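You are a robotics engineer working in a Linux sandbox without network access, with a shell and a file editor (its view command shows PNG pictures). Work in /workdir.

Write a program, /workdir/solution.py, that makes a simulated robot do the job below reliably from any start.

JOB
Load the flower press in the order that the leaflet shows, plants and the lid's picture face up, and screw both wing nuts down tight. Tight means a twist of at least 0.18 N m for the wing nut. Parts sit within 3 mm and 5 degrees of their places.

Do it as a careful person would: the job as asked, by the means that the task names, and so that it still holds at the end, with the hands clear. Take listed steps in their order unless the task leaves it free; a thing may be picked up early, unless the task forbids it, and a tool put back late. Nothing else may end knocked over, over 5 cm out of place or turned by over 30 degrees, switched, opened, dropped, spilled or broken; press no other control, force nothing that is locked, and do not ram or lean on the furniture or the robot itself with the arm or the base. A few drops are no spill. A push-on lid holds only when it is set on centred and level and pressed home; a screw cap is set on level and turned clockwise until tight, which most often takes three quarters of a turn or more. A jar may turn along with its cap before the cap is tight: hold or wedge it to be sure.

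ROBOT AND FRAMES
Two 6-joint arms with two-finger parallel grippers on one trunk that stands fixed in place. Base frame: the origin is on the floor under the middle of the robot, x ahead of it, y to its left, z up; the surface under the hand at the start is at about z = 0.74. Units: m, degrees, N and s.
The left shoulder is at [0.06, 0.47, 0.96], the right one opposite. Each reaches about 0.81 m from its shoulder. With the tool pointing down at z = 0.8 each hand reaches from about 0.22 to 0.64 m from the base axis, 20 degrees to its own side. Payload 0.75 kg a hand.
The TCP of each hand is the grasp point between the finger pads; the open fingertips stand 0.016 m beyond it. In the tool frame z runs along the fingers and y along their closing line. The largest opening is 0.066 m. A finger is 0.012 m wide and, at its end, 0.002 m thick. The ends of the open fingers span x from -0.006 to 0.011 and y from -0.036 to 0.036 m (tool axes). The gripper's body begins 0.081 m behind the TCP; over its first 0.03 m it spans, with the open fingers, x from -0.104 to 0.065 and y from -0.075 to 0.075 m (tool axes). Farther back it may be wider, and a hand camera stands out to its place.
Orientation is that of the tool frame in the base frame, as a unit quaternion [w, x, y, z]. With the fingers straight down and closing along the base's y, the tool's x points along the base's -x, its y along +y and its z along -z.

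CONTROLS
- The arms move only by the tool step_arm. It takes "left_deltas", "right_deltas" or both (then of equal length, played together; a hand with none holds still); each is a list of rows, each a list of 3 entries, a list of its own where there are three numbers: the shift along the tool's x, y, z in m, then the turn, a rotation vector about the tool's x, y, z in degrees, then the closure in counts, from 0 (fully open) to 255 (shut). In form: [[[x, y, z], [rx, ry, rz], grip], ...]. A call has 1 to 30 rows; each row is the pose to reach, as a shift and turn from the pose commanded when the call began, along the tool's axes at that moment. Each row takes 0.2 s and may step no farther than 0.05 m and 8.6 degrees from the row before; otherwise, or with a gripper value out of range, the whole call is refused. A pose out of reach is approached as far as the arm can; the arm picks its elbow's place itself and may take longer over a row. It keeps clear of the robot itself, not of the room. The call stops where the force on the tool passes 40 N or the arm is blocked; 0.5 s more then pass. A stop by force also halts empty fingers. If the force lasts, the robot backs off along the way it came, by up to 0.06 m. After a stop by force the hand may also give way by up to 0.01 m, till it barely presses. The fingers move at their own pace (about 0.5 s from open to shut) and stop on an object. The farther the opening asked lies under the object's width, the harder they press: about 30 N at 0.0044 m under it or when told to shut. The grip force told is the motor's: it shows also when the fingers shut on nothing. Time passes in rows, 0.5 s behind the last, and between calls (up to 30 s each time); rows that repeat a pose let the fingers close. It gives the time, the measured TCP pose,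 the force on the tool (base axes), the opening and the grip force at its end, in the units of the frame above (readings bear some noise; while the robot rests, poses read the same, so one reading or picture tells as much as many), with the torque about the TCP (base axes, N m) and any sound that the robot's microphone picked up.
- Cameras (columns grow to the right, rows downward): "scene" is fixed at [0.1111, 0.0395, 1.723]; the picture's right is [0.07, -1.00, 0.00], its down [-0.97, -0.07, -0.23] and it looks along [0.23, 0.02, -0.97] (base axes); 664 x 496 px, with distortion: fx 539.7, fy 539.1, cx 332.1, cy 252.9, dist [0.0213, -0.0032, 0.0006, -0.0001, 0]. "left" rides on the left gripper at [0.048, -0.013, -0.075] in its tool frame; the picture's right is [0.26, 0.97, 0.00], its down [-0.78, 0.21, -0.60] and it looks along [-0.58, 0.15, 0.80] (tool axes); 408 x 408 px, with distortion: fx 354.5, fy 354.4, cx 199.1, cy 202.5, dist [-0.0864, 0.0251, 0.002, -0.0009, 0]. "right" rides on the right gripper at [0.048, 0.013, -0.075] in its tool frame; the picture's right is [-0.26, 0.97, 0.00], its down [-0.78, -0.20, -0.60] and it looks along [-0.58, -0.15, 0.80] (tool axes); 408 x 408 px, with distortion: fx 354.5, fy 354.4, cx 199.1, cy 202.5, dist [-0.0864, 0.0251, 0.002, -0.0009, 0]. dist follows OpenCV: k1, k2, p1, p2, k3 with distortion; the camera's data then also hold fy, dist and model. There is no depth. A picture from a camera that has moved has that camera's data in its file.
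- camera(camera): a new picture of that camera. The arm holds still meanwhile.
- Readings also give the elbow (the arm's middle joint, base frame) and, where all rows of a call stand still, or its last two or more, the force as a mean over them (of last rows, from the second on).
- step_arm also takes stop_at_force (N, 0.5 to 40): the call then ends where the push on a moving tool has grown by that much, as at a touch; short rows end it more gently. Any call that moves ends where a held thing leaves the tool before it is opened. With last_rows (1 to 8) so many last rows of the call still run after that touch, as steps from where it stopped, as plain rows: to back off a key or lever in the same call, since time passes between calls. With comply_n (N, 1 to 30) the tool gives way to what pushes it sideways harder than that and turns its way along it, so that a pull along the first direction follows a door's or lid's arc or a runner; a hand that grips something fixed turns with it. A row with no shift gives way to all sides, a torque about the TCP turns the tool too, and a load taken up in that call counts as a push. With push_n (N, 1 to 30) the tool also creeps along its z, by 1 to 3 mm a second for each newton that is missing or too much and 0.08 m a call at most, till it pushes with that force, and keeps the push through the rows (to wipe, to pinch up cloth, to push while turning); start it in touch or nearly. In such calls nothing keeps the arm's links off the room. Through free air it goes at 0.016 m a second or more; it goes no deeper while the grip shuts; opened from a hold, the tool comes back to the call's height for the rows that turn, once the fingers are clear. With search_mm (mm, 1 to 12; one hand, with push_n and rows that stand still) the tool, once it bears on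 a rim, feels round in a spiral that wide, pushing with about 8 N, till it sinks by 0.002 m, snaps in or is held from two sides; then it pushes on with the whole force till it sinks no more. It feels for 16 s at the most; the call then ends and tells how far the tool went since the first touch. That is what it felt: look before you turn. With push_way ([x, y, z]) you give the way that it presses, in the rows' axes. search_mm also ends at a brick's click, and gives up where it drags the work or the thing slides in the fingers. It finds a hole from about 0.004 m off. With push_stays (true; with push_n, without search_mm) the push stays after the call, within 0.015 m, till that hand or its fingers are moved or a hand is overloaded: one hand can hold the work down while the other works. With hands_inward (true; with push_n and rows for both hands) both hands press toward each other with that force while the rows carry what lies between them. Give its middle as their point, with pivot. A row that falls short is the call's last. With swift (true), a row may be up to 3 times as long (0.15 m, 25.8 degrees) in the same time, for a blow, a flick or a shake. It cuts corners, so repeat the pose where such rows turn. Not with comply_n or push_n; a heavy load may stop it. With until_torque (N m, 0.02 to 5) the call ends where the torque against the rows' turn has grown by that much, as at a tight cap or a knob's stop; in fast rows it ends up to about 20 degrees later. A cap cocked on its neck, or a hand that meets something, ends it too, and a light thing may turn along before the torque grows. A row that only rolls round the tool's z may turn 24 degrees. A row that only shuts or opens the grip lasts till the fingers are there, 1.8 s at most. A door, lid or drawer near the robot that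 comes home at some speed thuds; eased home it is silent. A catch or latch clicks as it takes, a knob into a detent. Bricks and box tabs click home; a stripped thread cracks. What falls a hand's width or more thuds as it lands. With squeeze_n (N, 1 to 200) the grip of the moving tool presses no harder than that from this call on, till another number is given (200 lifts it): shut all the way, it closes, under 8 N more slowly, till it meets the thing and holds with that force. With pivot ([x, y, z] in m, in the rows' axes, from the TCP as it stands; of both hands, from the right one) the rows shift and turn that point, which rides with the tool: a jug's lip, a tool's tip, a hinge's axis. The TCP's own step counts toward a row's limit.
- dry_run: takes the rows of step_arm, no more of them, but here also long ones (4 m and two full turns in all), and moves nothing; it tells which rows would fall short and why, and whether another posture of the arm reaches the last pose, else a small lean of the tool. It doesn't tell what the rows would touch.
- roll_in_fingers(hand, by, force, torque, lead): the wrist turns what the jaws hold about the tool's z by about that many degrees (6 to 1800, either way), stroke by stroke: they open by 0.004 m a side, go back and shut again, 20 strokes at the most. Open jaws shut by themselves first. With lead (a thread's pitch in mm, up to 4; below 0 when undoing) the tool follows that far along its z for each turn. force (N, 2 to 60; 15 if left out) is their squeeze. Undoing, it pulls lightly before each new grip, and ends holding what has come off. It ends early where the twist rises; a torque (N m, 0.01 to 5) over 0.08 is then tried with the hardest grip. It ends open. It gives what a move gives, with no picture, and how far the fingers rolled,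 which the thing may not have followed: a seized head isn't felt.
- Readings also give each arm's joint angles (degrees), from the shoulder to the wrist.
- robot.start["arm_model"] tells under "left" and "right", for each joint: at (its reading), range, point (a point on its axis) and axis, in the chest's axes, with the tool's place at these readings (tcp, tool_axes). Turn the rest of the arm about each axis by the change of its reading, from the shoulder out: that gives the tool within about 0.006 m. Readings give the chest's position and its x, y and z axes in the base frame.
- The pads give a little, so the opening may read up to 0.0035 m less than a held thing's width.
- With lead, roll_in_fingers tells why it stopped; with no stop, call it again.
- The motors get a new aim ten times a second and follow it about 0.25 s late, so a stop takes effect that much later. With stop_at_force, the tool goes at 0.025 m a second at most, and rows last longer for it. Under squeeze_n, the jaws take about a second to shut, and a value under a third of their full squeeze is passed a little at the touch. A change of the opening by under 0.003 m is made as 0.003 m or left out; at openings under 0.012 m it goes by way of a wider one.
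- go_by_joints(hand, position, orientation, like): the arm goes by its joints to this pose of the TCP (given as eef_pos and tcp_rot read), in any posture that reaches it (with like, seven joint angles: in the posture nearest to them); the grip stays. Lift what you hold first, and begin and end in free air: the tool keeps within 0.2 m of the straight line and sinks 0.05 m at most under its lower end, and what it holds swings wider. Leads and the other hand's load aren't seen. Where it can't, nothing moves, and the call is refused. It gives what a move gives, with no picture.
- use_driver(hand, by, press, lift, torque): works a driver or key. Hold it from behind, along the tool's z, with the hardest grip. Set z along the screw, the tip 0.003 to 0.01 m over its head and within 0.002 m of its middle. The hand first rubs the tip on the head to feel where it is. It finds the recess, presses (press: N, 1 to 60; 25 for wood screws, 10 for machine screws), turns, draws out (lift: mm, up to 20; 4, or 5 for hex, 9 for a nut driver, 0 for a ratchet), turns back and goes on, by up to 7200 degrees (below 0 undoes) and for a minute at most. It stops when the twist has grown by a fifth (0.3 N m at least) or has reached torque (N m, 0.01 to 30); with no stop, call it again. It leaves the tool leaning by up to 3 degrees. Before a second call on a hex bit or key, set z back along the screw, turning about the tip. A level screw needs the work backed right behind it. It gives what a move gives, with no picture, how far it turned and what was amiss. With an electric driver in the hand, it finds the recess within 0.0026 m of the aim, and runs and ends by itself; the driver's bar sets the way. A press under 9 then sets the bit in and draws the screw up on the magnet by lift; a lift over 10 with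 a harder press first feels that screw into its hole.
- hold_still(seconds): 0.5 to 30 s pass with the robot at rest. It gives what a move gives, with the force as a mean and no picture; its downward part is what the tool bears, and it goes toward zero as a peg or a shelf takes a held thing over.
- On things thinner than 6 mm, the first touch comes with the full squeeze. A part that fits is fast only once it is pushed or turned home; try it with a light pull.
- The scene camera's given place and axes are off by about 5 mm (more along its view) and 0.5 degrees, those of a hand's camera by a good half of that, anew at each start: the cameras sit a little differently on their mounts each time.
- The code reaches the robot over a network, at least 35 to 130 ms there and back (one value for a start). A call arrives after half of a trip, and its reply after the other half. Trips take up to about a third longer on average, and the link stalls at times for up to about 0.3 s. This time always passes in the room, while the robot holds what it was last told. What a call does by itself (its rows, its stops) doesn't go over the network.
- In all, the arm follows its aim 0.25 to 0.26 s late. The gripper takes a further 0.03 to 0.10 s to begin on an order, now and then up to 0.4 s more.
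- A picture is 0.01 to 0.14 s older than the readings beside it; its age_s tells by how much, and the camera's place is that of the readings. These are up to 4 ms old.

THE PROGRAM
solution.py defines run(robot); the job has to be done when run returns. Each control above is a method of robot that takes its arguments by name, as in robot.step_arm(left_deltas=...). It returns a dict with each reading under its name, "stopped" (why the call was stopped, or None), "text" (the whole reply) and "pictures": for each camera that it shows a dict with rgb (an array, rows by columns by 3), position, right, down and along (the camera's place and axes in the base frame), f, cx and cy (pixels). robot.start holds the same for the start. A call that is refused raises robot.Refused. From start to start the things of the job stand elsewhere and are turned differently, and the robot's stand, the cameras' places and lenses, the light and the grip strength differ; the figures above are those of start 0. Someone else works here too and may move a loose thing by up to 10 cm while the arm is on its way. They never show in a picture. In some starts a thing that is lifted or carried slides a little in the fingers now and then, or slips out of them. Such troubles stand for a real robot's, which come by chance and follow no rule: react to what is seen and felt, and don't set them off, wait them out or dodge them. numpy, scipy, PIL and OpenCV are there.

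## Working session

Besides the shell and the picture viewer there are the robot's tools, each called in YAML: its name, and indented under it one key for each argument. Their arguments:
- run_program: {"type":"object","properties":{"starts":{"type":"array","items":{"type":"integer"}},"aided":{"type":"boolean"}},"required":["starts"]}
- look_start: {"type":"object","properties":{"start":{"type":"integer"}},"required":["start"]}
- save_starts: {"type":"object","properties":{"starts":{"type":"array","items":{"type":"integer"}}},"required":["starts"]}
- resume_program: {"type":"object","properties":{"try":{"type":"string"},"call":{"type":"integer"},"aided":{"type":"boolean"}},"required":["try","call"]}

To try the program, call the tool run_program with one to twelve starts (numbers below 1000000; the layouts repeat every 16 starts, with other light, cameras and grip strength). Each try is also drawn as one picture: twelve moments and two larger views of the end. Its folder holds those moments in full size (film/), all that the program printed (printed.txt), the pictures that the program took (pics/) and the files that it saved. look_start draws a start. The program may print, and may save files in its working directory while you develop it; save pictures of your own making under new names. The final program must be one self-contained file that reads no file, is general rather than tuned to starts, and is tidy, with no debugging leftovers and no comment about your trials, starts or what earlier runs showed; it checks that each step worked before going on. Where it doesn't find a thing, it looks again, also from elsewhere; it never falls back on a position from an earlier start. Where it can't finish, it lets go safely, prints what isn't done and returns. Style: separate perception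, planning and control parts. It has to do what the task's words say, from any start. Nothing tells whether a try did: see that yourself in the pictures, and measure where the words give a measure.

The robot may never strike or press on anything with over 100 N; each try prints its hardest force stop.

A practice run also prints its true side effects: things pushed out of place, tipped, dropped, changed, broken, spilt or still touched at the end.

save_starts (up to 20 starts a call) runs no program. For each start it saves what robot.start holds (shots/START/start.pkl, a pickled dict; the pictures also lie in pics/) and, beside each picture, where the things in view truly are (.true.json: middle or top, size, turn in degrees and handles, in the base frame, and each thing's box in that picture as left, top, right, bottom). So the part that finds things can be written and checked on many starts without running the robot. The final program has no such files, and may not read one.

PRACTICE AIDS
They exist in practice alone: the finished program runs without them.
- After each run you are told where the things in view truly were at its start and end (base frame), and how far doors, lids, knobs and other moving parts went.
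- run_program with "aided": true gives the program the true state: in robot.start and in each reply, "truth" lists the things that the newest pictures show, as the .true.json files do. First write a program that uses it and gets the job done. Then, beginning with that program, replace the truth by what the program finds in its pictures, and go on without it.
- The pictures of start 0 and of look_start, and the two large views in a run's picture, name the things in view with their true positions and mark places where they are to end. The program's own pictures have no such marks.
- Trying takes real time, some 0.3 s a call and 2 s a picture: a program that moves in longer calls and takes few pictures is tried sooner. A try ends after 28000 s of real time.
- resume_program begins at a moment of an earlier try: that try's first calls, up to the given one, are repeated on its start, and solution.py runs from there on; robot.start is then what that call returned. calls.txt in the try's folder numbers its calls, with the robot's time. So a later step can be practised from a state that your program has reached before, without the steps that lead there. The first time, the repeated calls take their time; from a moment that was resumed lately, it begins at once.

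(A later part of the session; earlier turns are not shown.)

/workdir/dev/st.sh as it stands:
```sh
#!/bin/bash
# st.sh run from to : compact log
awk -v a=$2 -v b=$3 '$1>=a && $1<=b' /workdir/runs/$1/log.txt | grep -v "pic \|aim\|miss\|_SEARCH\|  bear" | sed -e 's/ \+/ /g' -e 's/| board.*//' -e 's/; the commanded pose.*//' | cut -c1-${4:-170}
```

run_program:
  starts: [112,114,115,116,118,120,121,122,123,124,125,127]
  aided: true

```text
start 112: the program ran to its end; ended at 2325 s after 1121 calls; force stops 0; side effects: none; picture: runs/048_start112/film.png
truly, at the start (base frame, m): flower press base middle [0.455, 0.105, 0.769], turned -90.0 degrees; corrugated card middle [0.28, 0.22, 0.757], turned -89.0 degrees; pansy blotter middle [0.28, -0.01, 0.756], turned -91.0 degrees; corrugated card middle [0.368, 0.22, 0.757], turned -91.0 degrees; fern blotter middle [0.368, -0.01, 0.756], turned -89.0 degrees; corrugated card middle [0.54, 0.22, 0.757], turned -88.0 degrees; flower press lid middle [0.332, 0.013, 0.763], turned 58.0 degrees; wing nut middle [0.458, 0.309, 0.753], turned -91.0 degrees; wing nut middle [0.544, -0.11, 0.753], turned 91.0 degrees; flower press board middle [0.405, 0.105, 0.747], turned -90.0 degrees; flower press leaflet middle [0.69, 0.105, 0.873], turned -90.0 degrees
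truly, at the end (base frame, m): flower press base middle [0.455, 0.107, 0.769], turned -90.0 degrees; corrugated card middle [0.455, 0.106, 0.772], turned -90.0 degrees; pansy blotter middle [0.454, 0.106, 0.763], turned -90.0 degrees; corrugated card middle [0.454, 0.106, 0.76], turned -90.0 degrees; fern blotter middle [0.454, 0.106, 0.769], turned -90.0 degrees; corrugated card middle [0.454, 0.106, 0.766], turned -90.0 degrees; flower press lid middle [0.454, 0.106, 0.78], turned 90.0 degrees; wing nut middle [0.455, 0.183, 0.796], turned -130.0 degrees; wing nut middle [0.456, 0.031, 0.796], turned -143.0 degrees
Trying again, as the card is not where it was
Trying again, as the left arm was stopped in row 5 (left hand): the held thing left the tool; the commanded pose is now the measured one
The press is loaded and both wing nuts are tight.
calls 1121 robot s 2325 real s 4302 cpu 259

start 114: the program ran to its end; ended at 2615 s after 1183 calls; force stops 0; side effects: none; picture: runs/048_start114/film.png
truly, at the start (base frame, m): flower press base middle [0.505, 0.055, 0.769], turned -90.0 degrees; corrugated card middle [0.33, 0.17, 0.757], turned -89.0 degrees; pansy blotter middle [0.33, -0.06, 0.756], turned -91.0 degrees; corrugated card middle [0.418, 0.17, 0.757], turned -91.0 degrees; fern blotter middle [0.418, -0.06, 0.756], turned -89.0 degrees; corrugated card middle [0.59, 0.17, 0.757], turned -89.0 degrees; flower press lid middle [0.59, -0.06, 0.761], turned -91.0 degrees; wing nut middle [0.421, 0.308, 0.747], turned 55.0 degrees; wing nut middle [0.478, -0.185, 0.747], turned -142.0 degrees; flower press board middle [0.455, 0.055, 0.747], turned -90.0 degrees
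truly, at the end (base frame, m): flower press base middle [0.505, 0.057, 0.769], turned -89.0 degrees; corrugated card middle [0.504, 0.057, 0.766], turned -90.0 degrees; pansy blotter middle [0.504, 0.057, 0.763], turned -89.0 degrees; corrugated card middle [0.504, 0.058, 0.76], turned -89.0 degrees; fern blotter middle [0.504, 0.057, 0.769], turned -90.0 degrees; corrugated card middle [0.504, 0.057, 0.772], turned -90.0 degrees; flower press lid middle [0.504, 0.057, 0.78], turned -90.0 degrees; wing nut middle [0.504, 0.133, 0.796], turned -119.0 degrees; wing nut middle [0.505, -0.019, 0.796], turned 40.0 degrees
Trying again, as the left arm was stopped in row 11 (left hand): the held thing left the tool; the commanded pose is now the measured one
Trying again, as the pansy is not where it was
Trying again, as the fern is not to be seen
Trying again, as the left arm was stopped in row 7 (left hand): the held thing left the tool; the commanded pose is now the measured one
The press is loaded and both wing nuts are tight.
calls 1183 robot s 2614 real s 4229 cpu 354

start 115: the program ran to its end; ended at 2238 s after 995 calls; force stops 0; side effects: none; picture: runs/048_start115/film.png
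truly, at the start (base frame, m): flower press base middle [0.455, 0.105, 0.769], turned -90.0 degrees; corrugated card middle [0.28, 0.22, 0.757], turned -89.0 degrees; pansy blotter middle [0.28, -0.01, 0.756], turned -91.0 degrees; corrugated card middle [0.368, 0.22, 0.757], turned -91.0 degrees; fern blotter middle [0.368, -0.01, 0.756], turned -89.0 degrees; corrugated card middle [0.54, 0.22, 0.757], turned -89.0 degrees; flower press lid middle [0.54, -0.01, 0.761], turned -91.0 degrees; wing nut middle [0.36, 0.347, 0.747], turned 72.0 degrees; wing nut middle [0.452, -0.123, 0.753], turned 6.0 degrees; flower press board middle [0.405, 0.105, 0.747], turned -90.0 degrees; flower press leaflet middle [0.69, 0.105, 0.873], turned -90.0 degrees
truly, at the end (base frame, m): flower press base middle [0.453, 0.108, 0.769], turned -90.0 degrees; corrugated card middle [0.452, 0.107, 0.772], turned -90.0 degrees; pansy blotter middle [0.452, 0.108, 0.763], turned -90.0 degrees; corrugated card middle [0.452, 0.107, 0.76], turned -90.0 degrees; fern blotter middle [0.452, 0.107, 0.769], turned -90.0 degrees; corrugated card middle [0.452, 0.107, 0.766], turned -90.0 degrees; flower press lid middle [0.452, 0.109, 0.78], turned -90.0 degrees; wing nut middle [0.453, 0.184, 0.796], turned 54.0 degrees; wing nut middle [0.453, 0.032, 0.796], turned 39.0 degrees
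Trying again, as the nut is not where it was
The press is loaded and both wing nuts are tight.
calls 995 robot s 2238 real s 3806 cpu 256

start 116: the program ran to its end; ended at 2538 s after 1173 calls; force stops 0; side effects: none; picture: runs/048_start116/film.png
truly, at the start (base frame, m): flower press base middle [0.555, 0.055, 0.769], turned -90.0 degrees; corrugated card middle [0.38, 0.17, 0.757], turned -89.0 degrees; pansy blotter middle [0.38, -0.06, 0.756], turned -91.0 degrees; corrugated card middle [0.468, 0.17, 0.757], turned -91.0 degrees; fern blotter middle [0.468, -0.06, 0.756], turned -89.0 degrees; corrugated card middle [0.64, 0.17, 0.757], turned -88.0 degrees; flower press lid middle [0.429, -0.068, 0.763], turned 93.0 degrees; wing nut middle [0.563, 0.256, 0.753], turned 86.0 degrees; wing nut middle [0.537, -0.142, 0.753], turned 125.0 degrees; flower press board middle [0.505, 0.055, 0.747], turned -90.0 degrees
truly, at the end (base frame, m): flower press base middle [0.552, 0.059, 0.769], turned -89.0 degrees; corrugated card middle [0.553, 0.059, 0.766], turned -89.0 degrees; pansy blotter middle [0.553, 0.06, 0.763], turned -89.0 degrees; corrugated card middle [0.552, 0.059, 0.76], turned -90.0 degrees; fern blotter middle [0.553, 0.059, 0.769], turned -89.0 degrees; corrugated card middle [0.553, 0.059, 0.772], turned -89.0 degrees; flower press lid middle [0.552, 0.06, 0.78], turned 90.0 degrees; wing nut middle [0.554, -0.017, 0.796], turned 50.0 degrees; wing nut middle [0.551, 0.135, 0.796], turned -136.0 degrees
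Trying again, as the left arm was stopped in row 6 (left hand): the held thing left the tool; the commanded pose is now the measured one
The press is loaded and both wing nuts are tight.
calls 1173 robot s 2538 real s 4125 cpu 319

start 118: the program ran to its end; ended at 2274 s after 1006 calls; force stops 0; side effects: none; picture: runs/048_start118/film.png
truly, at the start (base frame, m): flower press base middle [0.505, 0.205, 0.769], turned -90.0 degrees; corrugated card middle [0.33, 0.32, 0.757], turned -89.0 degrees; pansy blotter middle [0.33, 0.09, 0.756], turned -91.0 degrees; corrugated card middle [0.418, 0.32, 0.757], turned -91.0 degrees; fern blotter middle [0.418, 0.09, 0.756], turned -89.0 degrees; corrugated card middle [0.59, 0.32, 0.757], turned -89.0 degrees; flower press lid middle [0.59, 0.09, 0.761], turned -91.0 degrees; wing nut middle [0.514, 0.338, 0.753], turned -130.0 degrees; wing nut middle [0.446, -0.043, 0.747], turned 105.0 degrees; flower press board middle [0.455, 0.205, 0.747], turned -90.0 degrees; flower press leaflet middle [0.74, 0.205, 0.873], turned -90.0 degrees
truly, at the end (base frame, m): flower press base middle [0.508, 0.203, 0.769], turned -90.0 degrees; corrugated card middle [0.507, 0.202, 0.766], turned -90.0 degrees; pansy blotter middle [0.507, 0.202, 0.763], turned -90.0 degrees; corrugated card middle [0.507, 0.202, 0.76], turned -90.0 degrees; fern blotter middle [0.507, 0.202, 0.769], turned -90.0 degrees; corrugated card middle [0.507, 0.202, 0.772], turned -90.0 degrees; flower press lid middle [0.507, 0.203, 0.78], turned 90.0 degrees; wing nut middle [0.508, 0.279, 0.796], turned -121.0 degrees; wing nut middle [0.507, 0.127, 0.796], turned -140.0 degrees; flower press board middle [0.457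, 0.204, 0.747], turned -91.0 degrees
Trying again, as the left arm was stopped in row 2 (left hand): the held thing left the tool; the commanded pose is now the measured one
The press is loaded and both wing nuts are tight.
calls 1006 robot s 2274 real s 3893 cpu 257

start 120: the program ran to its end; ended at 1131 s after 466 calls; force stops 0; side effects: fp lid on the floor; picture: runs/048_start120/film.png
truly, at the start (base frame, m): flower press base middle [0.501, 0.112, 0.769], turned -90.0 degrees; corrugated card middle [0.327, 0.229, 0.757], turned -89.0 degrees; pansy blotter middle [0.325, -0.002, 0.765], turned -91.0 degrees; corrugated card middle [0.415, 0.228, 0.757], turned -92.0 degrees; fern blotter middle [0.414, -0.003, 0.765], turned -89.0 degrees; corrugated card middle [0.587, 0.227, 0.757], turned -89.0 degrees; flower press lid middle [0.372, -0.108, 0.756], turned 29.0 degrees; wing nut middle [0.473, 0.252, 0.753], turned 78.0 degrees; wing nut middle [0.509, -0.127, 0.747], turned -146.0 degrees; flower press board middle [0.451, 0.113, 0.747], turned -90.0 degrees; flower press leaflet middle [0.74, 0.055, 0.873], turned -90.0 degrees
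truly, at the end (base frame, m): flower press base middle [0.508, 0.107, 0.769], turned -90.0 degrees; corrugated card middle [0.509, 0.106, 0.766], turned -90.0 degrees; pansy blotter middle [0.509, 0.106, 0.763], turned -90.0 degrees; corrugated card middle [0.509, 0.106, 0.76], turned -90.0 degrees; fern blotter middle [0.509, 0.106, 0.769], turned -90.0 degrees; corrugated card middle [0.509, 0.106, 0.772], turned -90.0 degrees; wing nut middle [0.473, 0.252, 0.753], turned 78.0 degrees; wing nut middle [0.509, -0.127, 0.747], turned -146.0 degrees
Trying again, as the fern is not where it was
Trying again, as the right arm was stopped in row 24 (right hand): the held thing left the tool; the commanded pose is now the measured one
Trying again, as the lid is not to be seen
Trying again, as the lid is not to be seen
Trying again, as the lid is not to be seen
Trying again, as the lid is not to be seen
Trying again, as the lid is not to be seen
Trying again, as the lid is not to be seen
Not done: put on the lid; tighten the left wing nut; tighten the right wing nut; put the press back in its place; check that the wing nuts hold.
calls 466 robot s 1131 real s 1548 cpu 271

start 121: the program ran to its end; ended at 2438 s after 1095 calls; force stops 0; side effects: none; picture: runs/048_start121/film.png
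truly, at the start (base frame, m): flower press base middle [0.505, 0.055, 0.769], turned -90.0 degrees; corrugated card middle [0.33, 0.17, 0.757], turned -89.0 degrees; pansy blotter middle [0.33, -0.06, 0.756], turned -91.0 degrees; corrugated card middle [0.418, 0.17, 0.757], turned -91.0 degrees; fern blotter middle [0.418, -0.06, 0.756], turned -89.0 degrees; corrugated card middle [0.59, 0.17, 0.757], turned -89.0 degrees; flower press lid middle [0.59, -0.06, 0.761], turned -91.0 degrees; wing nut middle [0.506, 0.301, 0.748], turned -156.0 degrees; wing nut middle [0.477, -0.198, 0.747], turned -70.0 degrees; flower press board middle [0.455, 0.055, 0.747], turned -90.0 degrees; flower press leaflet middle [0.74, 0.055, 0.873], turned -90.0 degrees
truly, at the end (base frame, m): flower press base middle [0.507, 0.055, 0.769], turned -90.0 degrees; corrugated card middle [0.507, 0.056, 0.766], turned -91.0 degrees; pansy blotter middle [0.507, 0.056, 0.763], turned -91.0 degrees; corrugated card middle [0.507, 0.056, 0.76], turned -91.0 degrees; fern blotter middle [0.507, 0.056, 0.769], turned -91.0 degrees; corrugated card middle [0.507, 0.056, 0.772], turned -91.0 degrees; flower press lid middle [0.506, 0.055, 0.78], turned -90.0 degrees; wing nut middle [0.508, 0.131, 0.796], turned -124.0 degrees; wing nut middle [0.507, -0.021, 0.796], turned 36.0 degrees
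Trying again, as the card is not where it was
The press is loaded and both wing nuts are tight.
calls 1095 robot s 2438 real s 4205 cpu 311

start 122: the program ran to its end; ended at 1997 s after 975 calls; force stops 0; side effects: none; picture: runs/048_start122/film.png
truly, at the start (base frame, m): flower press base middle [0.455, 0.105, 0.769], turned -90.0 degrees; corrugated card middle [0.28, 0.22, 0.757], turned -89.0 degrees; pansy blotter middle [0.28, -0.01, 0.756], turned -91.0 degrees; corrugated card middle [0.368, 0.22, 0.757], turned -91.0 degrees; fern blotter middle [0.368, -0.01, 0.756], turned -89.0 degrees; corrugated card middle [0.54, 0.22, 0.757], turned -89.0 degrees; flower press lid middle [0.54, -0.01, 0.761], turned -91.0 degrees; wing nut middle [0.468, 0.3, 0.753], turned -134.0 degrees; wing nut middle [0.369, -0.138, 0.747], turned 134.0 degrees; flower press board middle [0.405, 0.105, 0.747], turned -90.0 degrees; flower press leaflet middle [0.69, 0.105, 0.873], turned -90.0 degrees
truly, at the end (base frame, m): flower press base middle [0.456, 0.106, 0.769], turned -90.0 degrees; corrugated card middle [0.456, 0.107, 0.772], turned -91.0 degrees; pansy blotter middle [0.455, 0.106, 0.763], turned -90.0 degrees; corrugated card middle [0.455, 0.106, 0.76], turned -90.0 degrees; fern blotter middle [0.456, 0.106, 0.769], turned -91.0 degrees; corrugated card middle [0.456, 0.106, 0.766], turned -91.0 degrees; flower press lid middle [0.456, 0.106, 0.78], turned -90.0 degrees; wing nut middle [0.456, 0.182, 0.796], turned 42.0 degrees; wing nut middle [0.456, 0.03, 0.796], turned 30.0 degrees
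The press is loaded and both wing nuts are tight.
calls 975 robot s 1997 real s 3652 cpu 216

start 123: the program ran to its end; ended at 2232 s after 1057 calls; force stops 0; side effects: none; picture: runs/048_start123/film.png
truly, at the start (base frame, m): flower press base middle [0.505, 0.055, 0.769], turned -90.0 degrees; corrugated card middle [0.33, 0.17, 0.757], turned -89.0 degrees; pansy blotter middle [0.33, -0.06, 0.756], turned -91.0 degrees; corrugated card middle [0.418, 0.17, 0.757], turned -91.0 degrees; fern blotter middle [0.418, -0.06, 0.756], turned -89.0 degrees; corrugated card middle [0.59, 0.17, 0.757], turned -89.0 degrees; flower press lid middle [0.59, -0.06, 0.761], turned -91.0 degrees; wing nut middle [0.482, 0.272, 0.753], turned -45.0 degrees; wing nut middle [0.526, -0.159, 0.753], turned 53.0 degrees; flower press board middle [0.455, 0.055, 0.747], turned -90.0 degrees
truly, at the end (base frame, m): flower press base middle [0.505, 0.058, 0.769], turned -90.0 degrees; corrugated card middle [0.505, 0.058, 0.766], turned -89.0 degrees; pansy blotter middle [0.505, 0.058, 0.763], turned -89.0 degrees; corrugated card middle [0.505, 0.058, 0.76], turned -89.0 degrees; fern blotter middle [0.505, 0.058, 0.769], turned -89.0 degrees; corrugated card middle [0.505, 0.057, 0.772], turned -89.0 degrees; flower press lid middle [0.504, 0.058, 0.78], turned -90.0 degrees; wing nut middle [0.505, 0.134, 0.796], turned -112.0 degrees; wing nut middle [0.505, -0.018, 0.796], turned -138.0 degrees
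The press is loaded and both wing nuts are tight.
calls 1057 robot s 2232 real s 4173 cpu 253

start 124: the program ran to its end; ended at 2422 s after 1175 calls; force stops 0; side effects: none; picture: runs/048_start124/film.png
truly, at the start (base frame, m): flower press base middle [0.5, 0.074, 0.769], turned -90.0 degrees; corrugated card middle [0.325, 0.189, 0.757], turned -89.0 degrees; pansy blotter middle [0.325, -0.041, 0.756], turned -91.0 degrees; corrugated card middle [0.413, 0.189, 0.757], turned -91.0 degrees; fern blotter middle [0.413, -0.041, 0.756], turned -89.0 degrees; corrugated card middle [0.585, 0.19, 0.757], turned -88.0 degrees; flower press lid middle [0.404, -0.075, 0.763], turned 1.0 degrees; wing nut middle [0.528, 0.207, 0.753], turned -89.0 degrees; wing nut middle [0.529, -0.127, 0.753], turned 102.0 degrees; flower press board middle [0.45, 0.074, 0.747], turned -90.0 degrees; flower press leaflet middle [0.74, 0.055, 0.873], turned -90.0 degrees
truly, at the end (base frame, m): flower press base middle [0.5, 0.076, 0.769], turned -90.0 degrees; corrugated card middle [0.499, 0.076, 0.766], turned -90.0 degrees; pansy blotter middle [0.499, 0.076, 0.763], turned -90.0 degrees; corrugated card middle [0.499, 0.075, 0.76], turned -90.0 degrees; fern blotter middle [0.499, 0.076, 0.769], turned -90.0 degrees; corrugated card middle [0.499, 0.076, 0.772], turned -90.0 degrees; flower press lid middle [0.499, 0.077, 0.78], turned -90.0 degrees; wing nut middle [0.5, 0.0, 0.796], turned -144.0 degrees; wing nut middle [0.5, 0.152, 0.796], turned -128.0 degrees
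Trying again, as the press turns along with the nut
The press is loaded and both wing nuts are tight.
calls 1175 robot s 2422 real s 4315 cpu 266

start 125: the program ran to its end; ended at 2318 s after 1103 calls; force stops 0; side effects: none; picture: runs/048_start125/film.png
truly, at the start (base frame, m): flower press base middle [0.505, 0.055, 0.769], turned -90.0 degrees; corrugated card middle [0.33, 0.17, 0.757], turned -89.0 degrees; pansy blotter middle [0.33, -0.062, 0.767], turned -91.0 degrees; corrugated card middle [0.418, 0.17, 0.757], turned -92.0 degrees; fern blotter middle [0.418, -0.06, 0.767], turned -89.0 degrees; corrugated card middle [0.59, 0.17, 0.757], turned -89.0 degrees; flower press lid middle [0.373, -0.149, 0.758], turned -168.0 degrees; wing nut middle [0.451, 0.318, 0.747], turned 171.0 degrees; wing nut middle [0.557, -0.21, 0.747], turned -164.0 degrees; flower press board middle [0.455, 0.055, 0.747], turned -90.0 degrees; flower press leaflet middle [0.74, 0.055, 0.873], turned -90.0 degrees
truly, at the end (base frame, m): flower press base middle [0.505, 0.057, 0.769], turned -90.0 degrees; corrugated card middle [0.506, 0.055, 0.766], turned -90.0 degrees; pansy blotter middle [0.506, 0.056, 0.763], turned -90.0 degrees; corrugated card middle [0.506, 0.055, 0.76], turned -90.0 degrees; fern blotter middle [0.504, 0.056, 0.769], turned -90.0 degrees; corrugated card middle [0.504, 0.055, 0.772], turned -90.0 degrees; flower press lid middle [0.504, 0.057, 0.78], turned -90.0 degrees; wing nut middle [0.505, 0.133, 0.796], turned -128.0 degrees; wing nut middle [0.505, -0.019, 0.796], turned -139.0 degrees
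The press is loaded and both wing nuts are tight.
calls 1103 robot s 2318 real s 3944 cpu 227

start 127: the program ran to its end; ended at 3013 s after 1588 calls; force stops 0; side effects: none; picture: runs/048_start127/film.png
truly, at the start (base frame, m): flower press base middle [0.555, 0.205, 0.769], turned -90.0 degrees; corrugated card middle [0.38, 0.32, 0.757], turned -89.0 degrees; pansy blotter middle [0.38, 0.09, 0.756], turned -91.0 degrees; corrugated card middle [0.468, 0.32, 0.757], turned -91.0 degrees; fern blotter middle [0.468, 0.09, 0.756], turned -89.0 degrees; corrugated card middle [0.64, 0.32, 0.757], turned -88.0 degrees; flower press lid middle [0.418, 0.103, 0.763], turned 179.0 degrees; wing nut middle [0.483, 0.45, 0.747], turned -69.0 degrees; wing nut middle [0.58, -0.034, 0.748], turned -161.0 degrees; flower press board middle [0.505, 0.205, 0.747], turned -90.0 degrees
truly, at the end (base frame, m): flower press base middle [0.556, 0.209, 0.769], turned -90.0 degrees; corrugated card middle [0.555, 0.208, 0.766], turned -90.0 degrees; pansy blotter middle [0.555, 0.209, 0.763], turned -90.0 degrees; corrugated card middle [0.555, 0.209, 0.76], turned -90.0 degrees; fern blotter middle [0.555, 0.208, 0.769], turned -90.0 degrees; corrugated card middle [0.555, 0.208, 0.772], turned -90.0 degrees; flower press lid middle [0.555, 0.209, 0.78], turned 90.0 degrees; wing nut middle [0.556, 0.133, 0.796], turned -132.0 degrees; wing nut middle [0.556, 0.285, 0.796], turned -109.0 degrees
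Trying again, as the left arm was stopped in row 7 (left hand): the held thing left the tool; the commanded pose is now the measured one
Trying again, as the work does not get on
The press is loaded and both wing nuts are tight.
calls 1588 robot s 3013 real s 4853 cpu 325
```

```bash
cd /workdir; dev/st.sh 048_start120 0 2000 175 | grep -v "FIND_PRESS\|-> True\|AT \[\|HOLD_OVER\|SEAT" | grep -B14 -A4 "TEXT.*held" | head -40; echo; dev/st.sh 048_start127 0 2000 120 | grep -E "SLIDE|SCREW|START_NUT|CHECK|PRINT|MOVE_NUT" | cut -d' ' -f2,4- | tr '\n' ';' | cut -c1-2200
```

```text
 167 350 vs fern[1 1 3] y3 t11/20
 167 350 !! the fern is not where it was
 167 350 !! the fern is not where it was
 167 350 PRINT Trying again, as the fern is not where it was
 167 350 RECOVER
 176 367 SURVEY
 198 423 => base@[516 111 758] t0 lid@[ 372 -136 758] t7 card@[596 231 759] t0 fern@[423 -1 776] t17 nut@[472 257 757] t115 nut@[ 526 -131 747] t86
 198 423 vs lid[ 1 -1 1] y0 t7/6 card[-1 1 0] y0 t0/0 fern[0 0 0] y1 t17/17 nut[-2 0 0] y-1 t115/118 nut[1 1 1] y4 t86/96
 198 423 PUT_ASIDE lid@[ 372 -136 758] t7
 198 423 TAKE lid@[ 372 -136 758] t7 grip(right w56 lean0 x0 c2.0)->[336 1 767] t0 lean0
 202 457 vs lid[ 2 -1 0] y0 t7/6
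 204 459 vs lid[ 2 -1 0] y0 t6/6
 212 468 vs lid[ 3 0 -1] y1 t6/6
 212 468 SET_DOWN lid@[ 374 -136 801] t6 grip(right w56 lean0 x0 c2.0)->[336 1 767] t0 lean0
 213 474 TEXT heard: thud stopped in row 24 (right hand): the held thing left the tool
 213 474 !! the right arm was stopped in row 24 (right hand): the held thing left the tool
 213 474 !! the right arm was stopped in row 24 (right hand): the held thing left the tool
 213 474 PRINT Trying again, as the right arm was stopped in row 24 (right hand): the held thing left the tool
 213 474 RECOVER

73 PRINT Trying again, as the left arm was stopped in row 7 (left hand): the held thing left the tool;343 MOVE_NUT nut@[581 -48 749] t93 left;377 MOVE_NUT nut@[349 56 754] t97 left;408 MOVE_NUT nut@[494 449 749] t100 left;436 MOVE_NUT nut@[469 190 756] t103 left;464 START_NUT nut@[380 202 746] t0 0 left;497 SCREW_DOWN 0 left 0.0016;599 SLIDE_PRESS [-30. -30. 0.];620 START_NUT nut@[470 401 746] t0 1 left;656 SCREW_DOWN 1 left 0.0016;743 SCREW_DOWN 0 left -inf;841 SLIDE_PRESS [-30. -30. 0.];864 SCREW_DOWN 1 left -inf;975 SLIDE_PRESS [0. 0. 0.];996 SLIDE_PRESS [0. 0. 0.];2168 [0. 0. 0.];2195 [0. 0. 0.];2225 [0. 0. 0.];2254 [0. 0. 0.];2285 [0. 0. 0.];2311 [0. 0. 0.];2337 [0. 0. 0.];2366 [0. 0. 0.];2395 [0. 0. 0.];2422 [0. 0. 0.];2448 [0. 0. 0.];2477 [0. 0. 0.];2504 [0. 0. 0.];2532 [0. 0. 0.];2558 [0. 0. 0.];2587 [0. 0. 0.];2617 Trying again, as the work does not get on;2684 [0. 0. 0.];2712 [0. 0. 0.];2739 [0. 0. 0.];2765 [0. 0. 0.];2792 [0. 0. 0.];2821 [0. 0. 0.];2847 [0. 0. 0.];2874 [0. 0. 0.];2900 [0. 0. 0.];2928 [0. 0. 0.];2954 [0. 0. 0.];2980;3013 The press is loaded and both wing nuts are tight.;3013 calls 1588 robot s 3013 real s 4853 cpu 325;
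```

View /workdir/runs/048_start120/film.png

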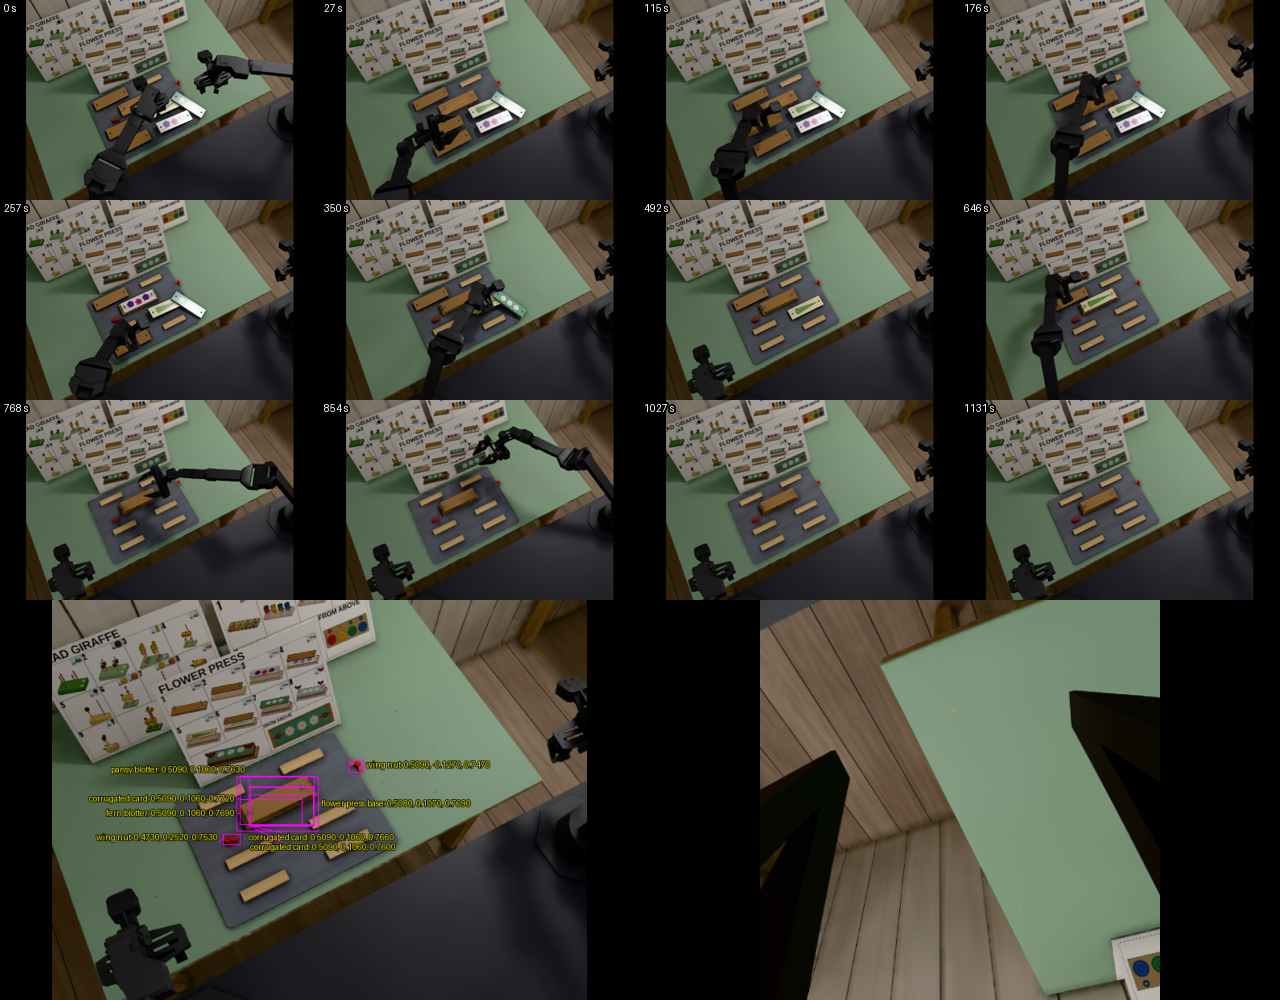

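```bash
cd /workdir; wc -l src/*.py; ls runs | tail -15; cat dev/st.sh
```

```text
   214 src/00_head.py
   293 src/10_shapes.py
   369 src/20_belief.py
   215 src/30_find.py
   338 src/40_scene.py
   141 src/50_plan.py
   113 src/55_plan_plates.py
   256 src/57_plan_nuts.py
   232 src/70_control.py
   240 src/80_skills.py
   296 src/90_job.py
  2707 total
047_start96
047_start97
047_start98
048_start112
048_start114
048_start115
048_start116
048_start118
048_start120
048_start121
048_start122
048_start123
048_start124
048_start125
048_start127
#!/bin/bash
# st.sh run from to : compact log
awk -v a=$2 -v b=$3 '$1>=a && $1<=b' /workdir/runs/$1/log.txt | grep -v "pic \|aim\|miss\|_SEARCH\|  bear" | sed -e 's/ \+/ /g' -e 's/| board.*//' -e 's/; the commanded pose.*//' | cut -c1-${4:-170}
```

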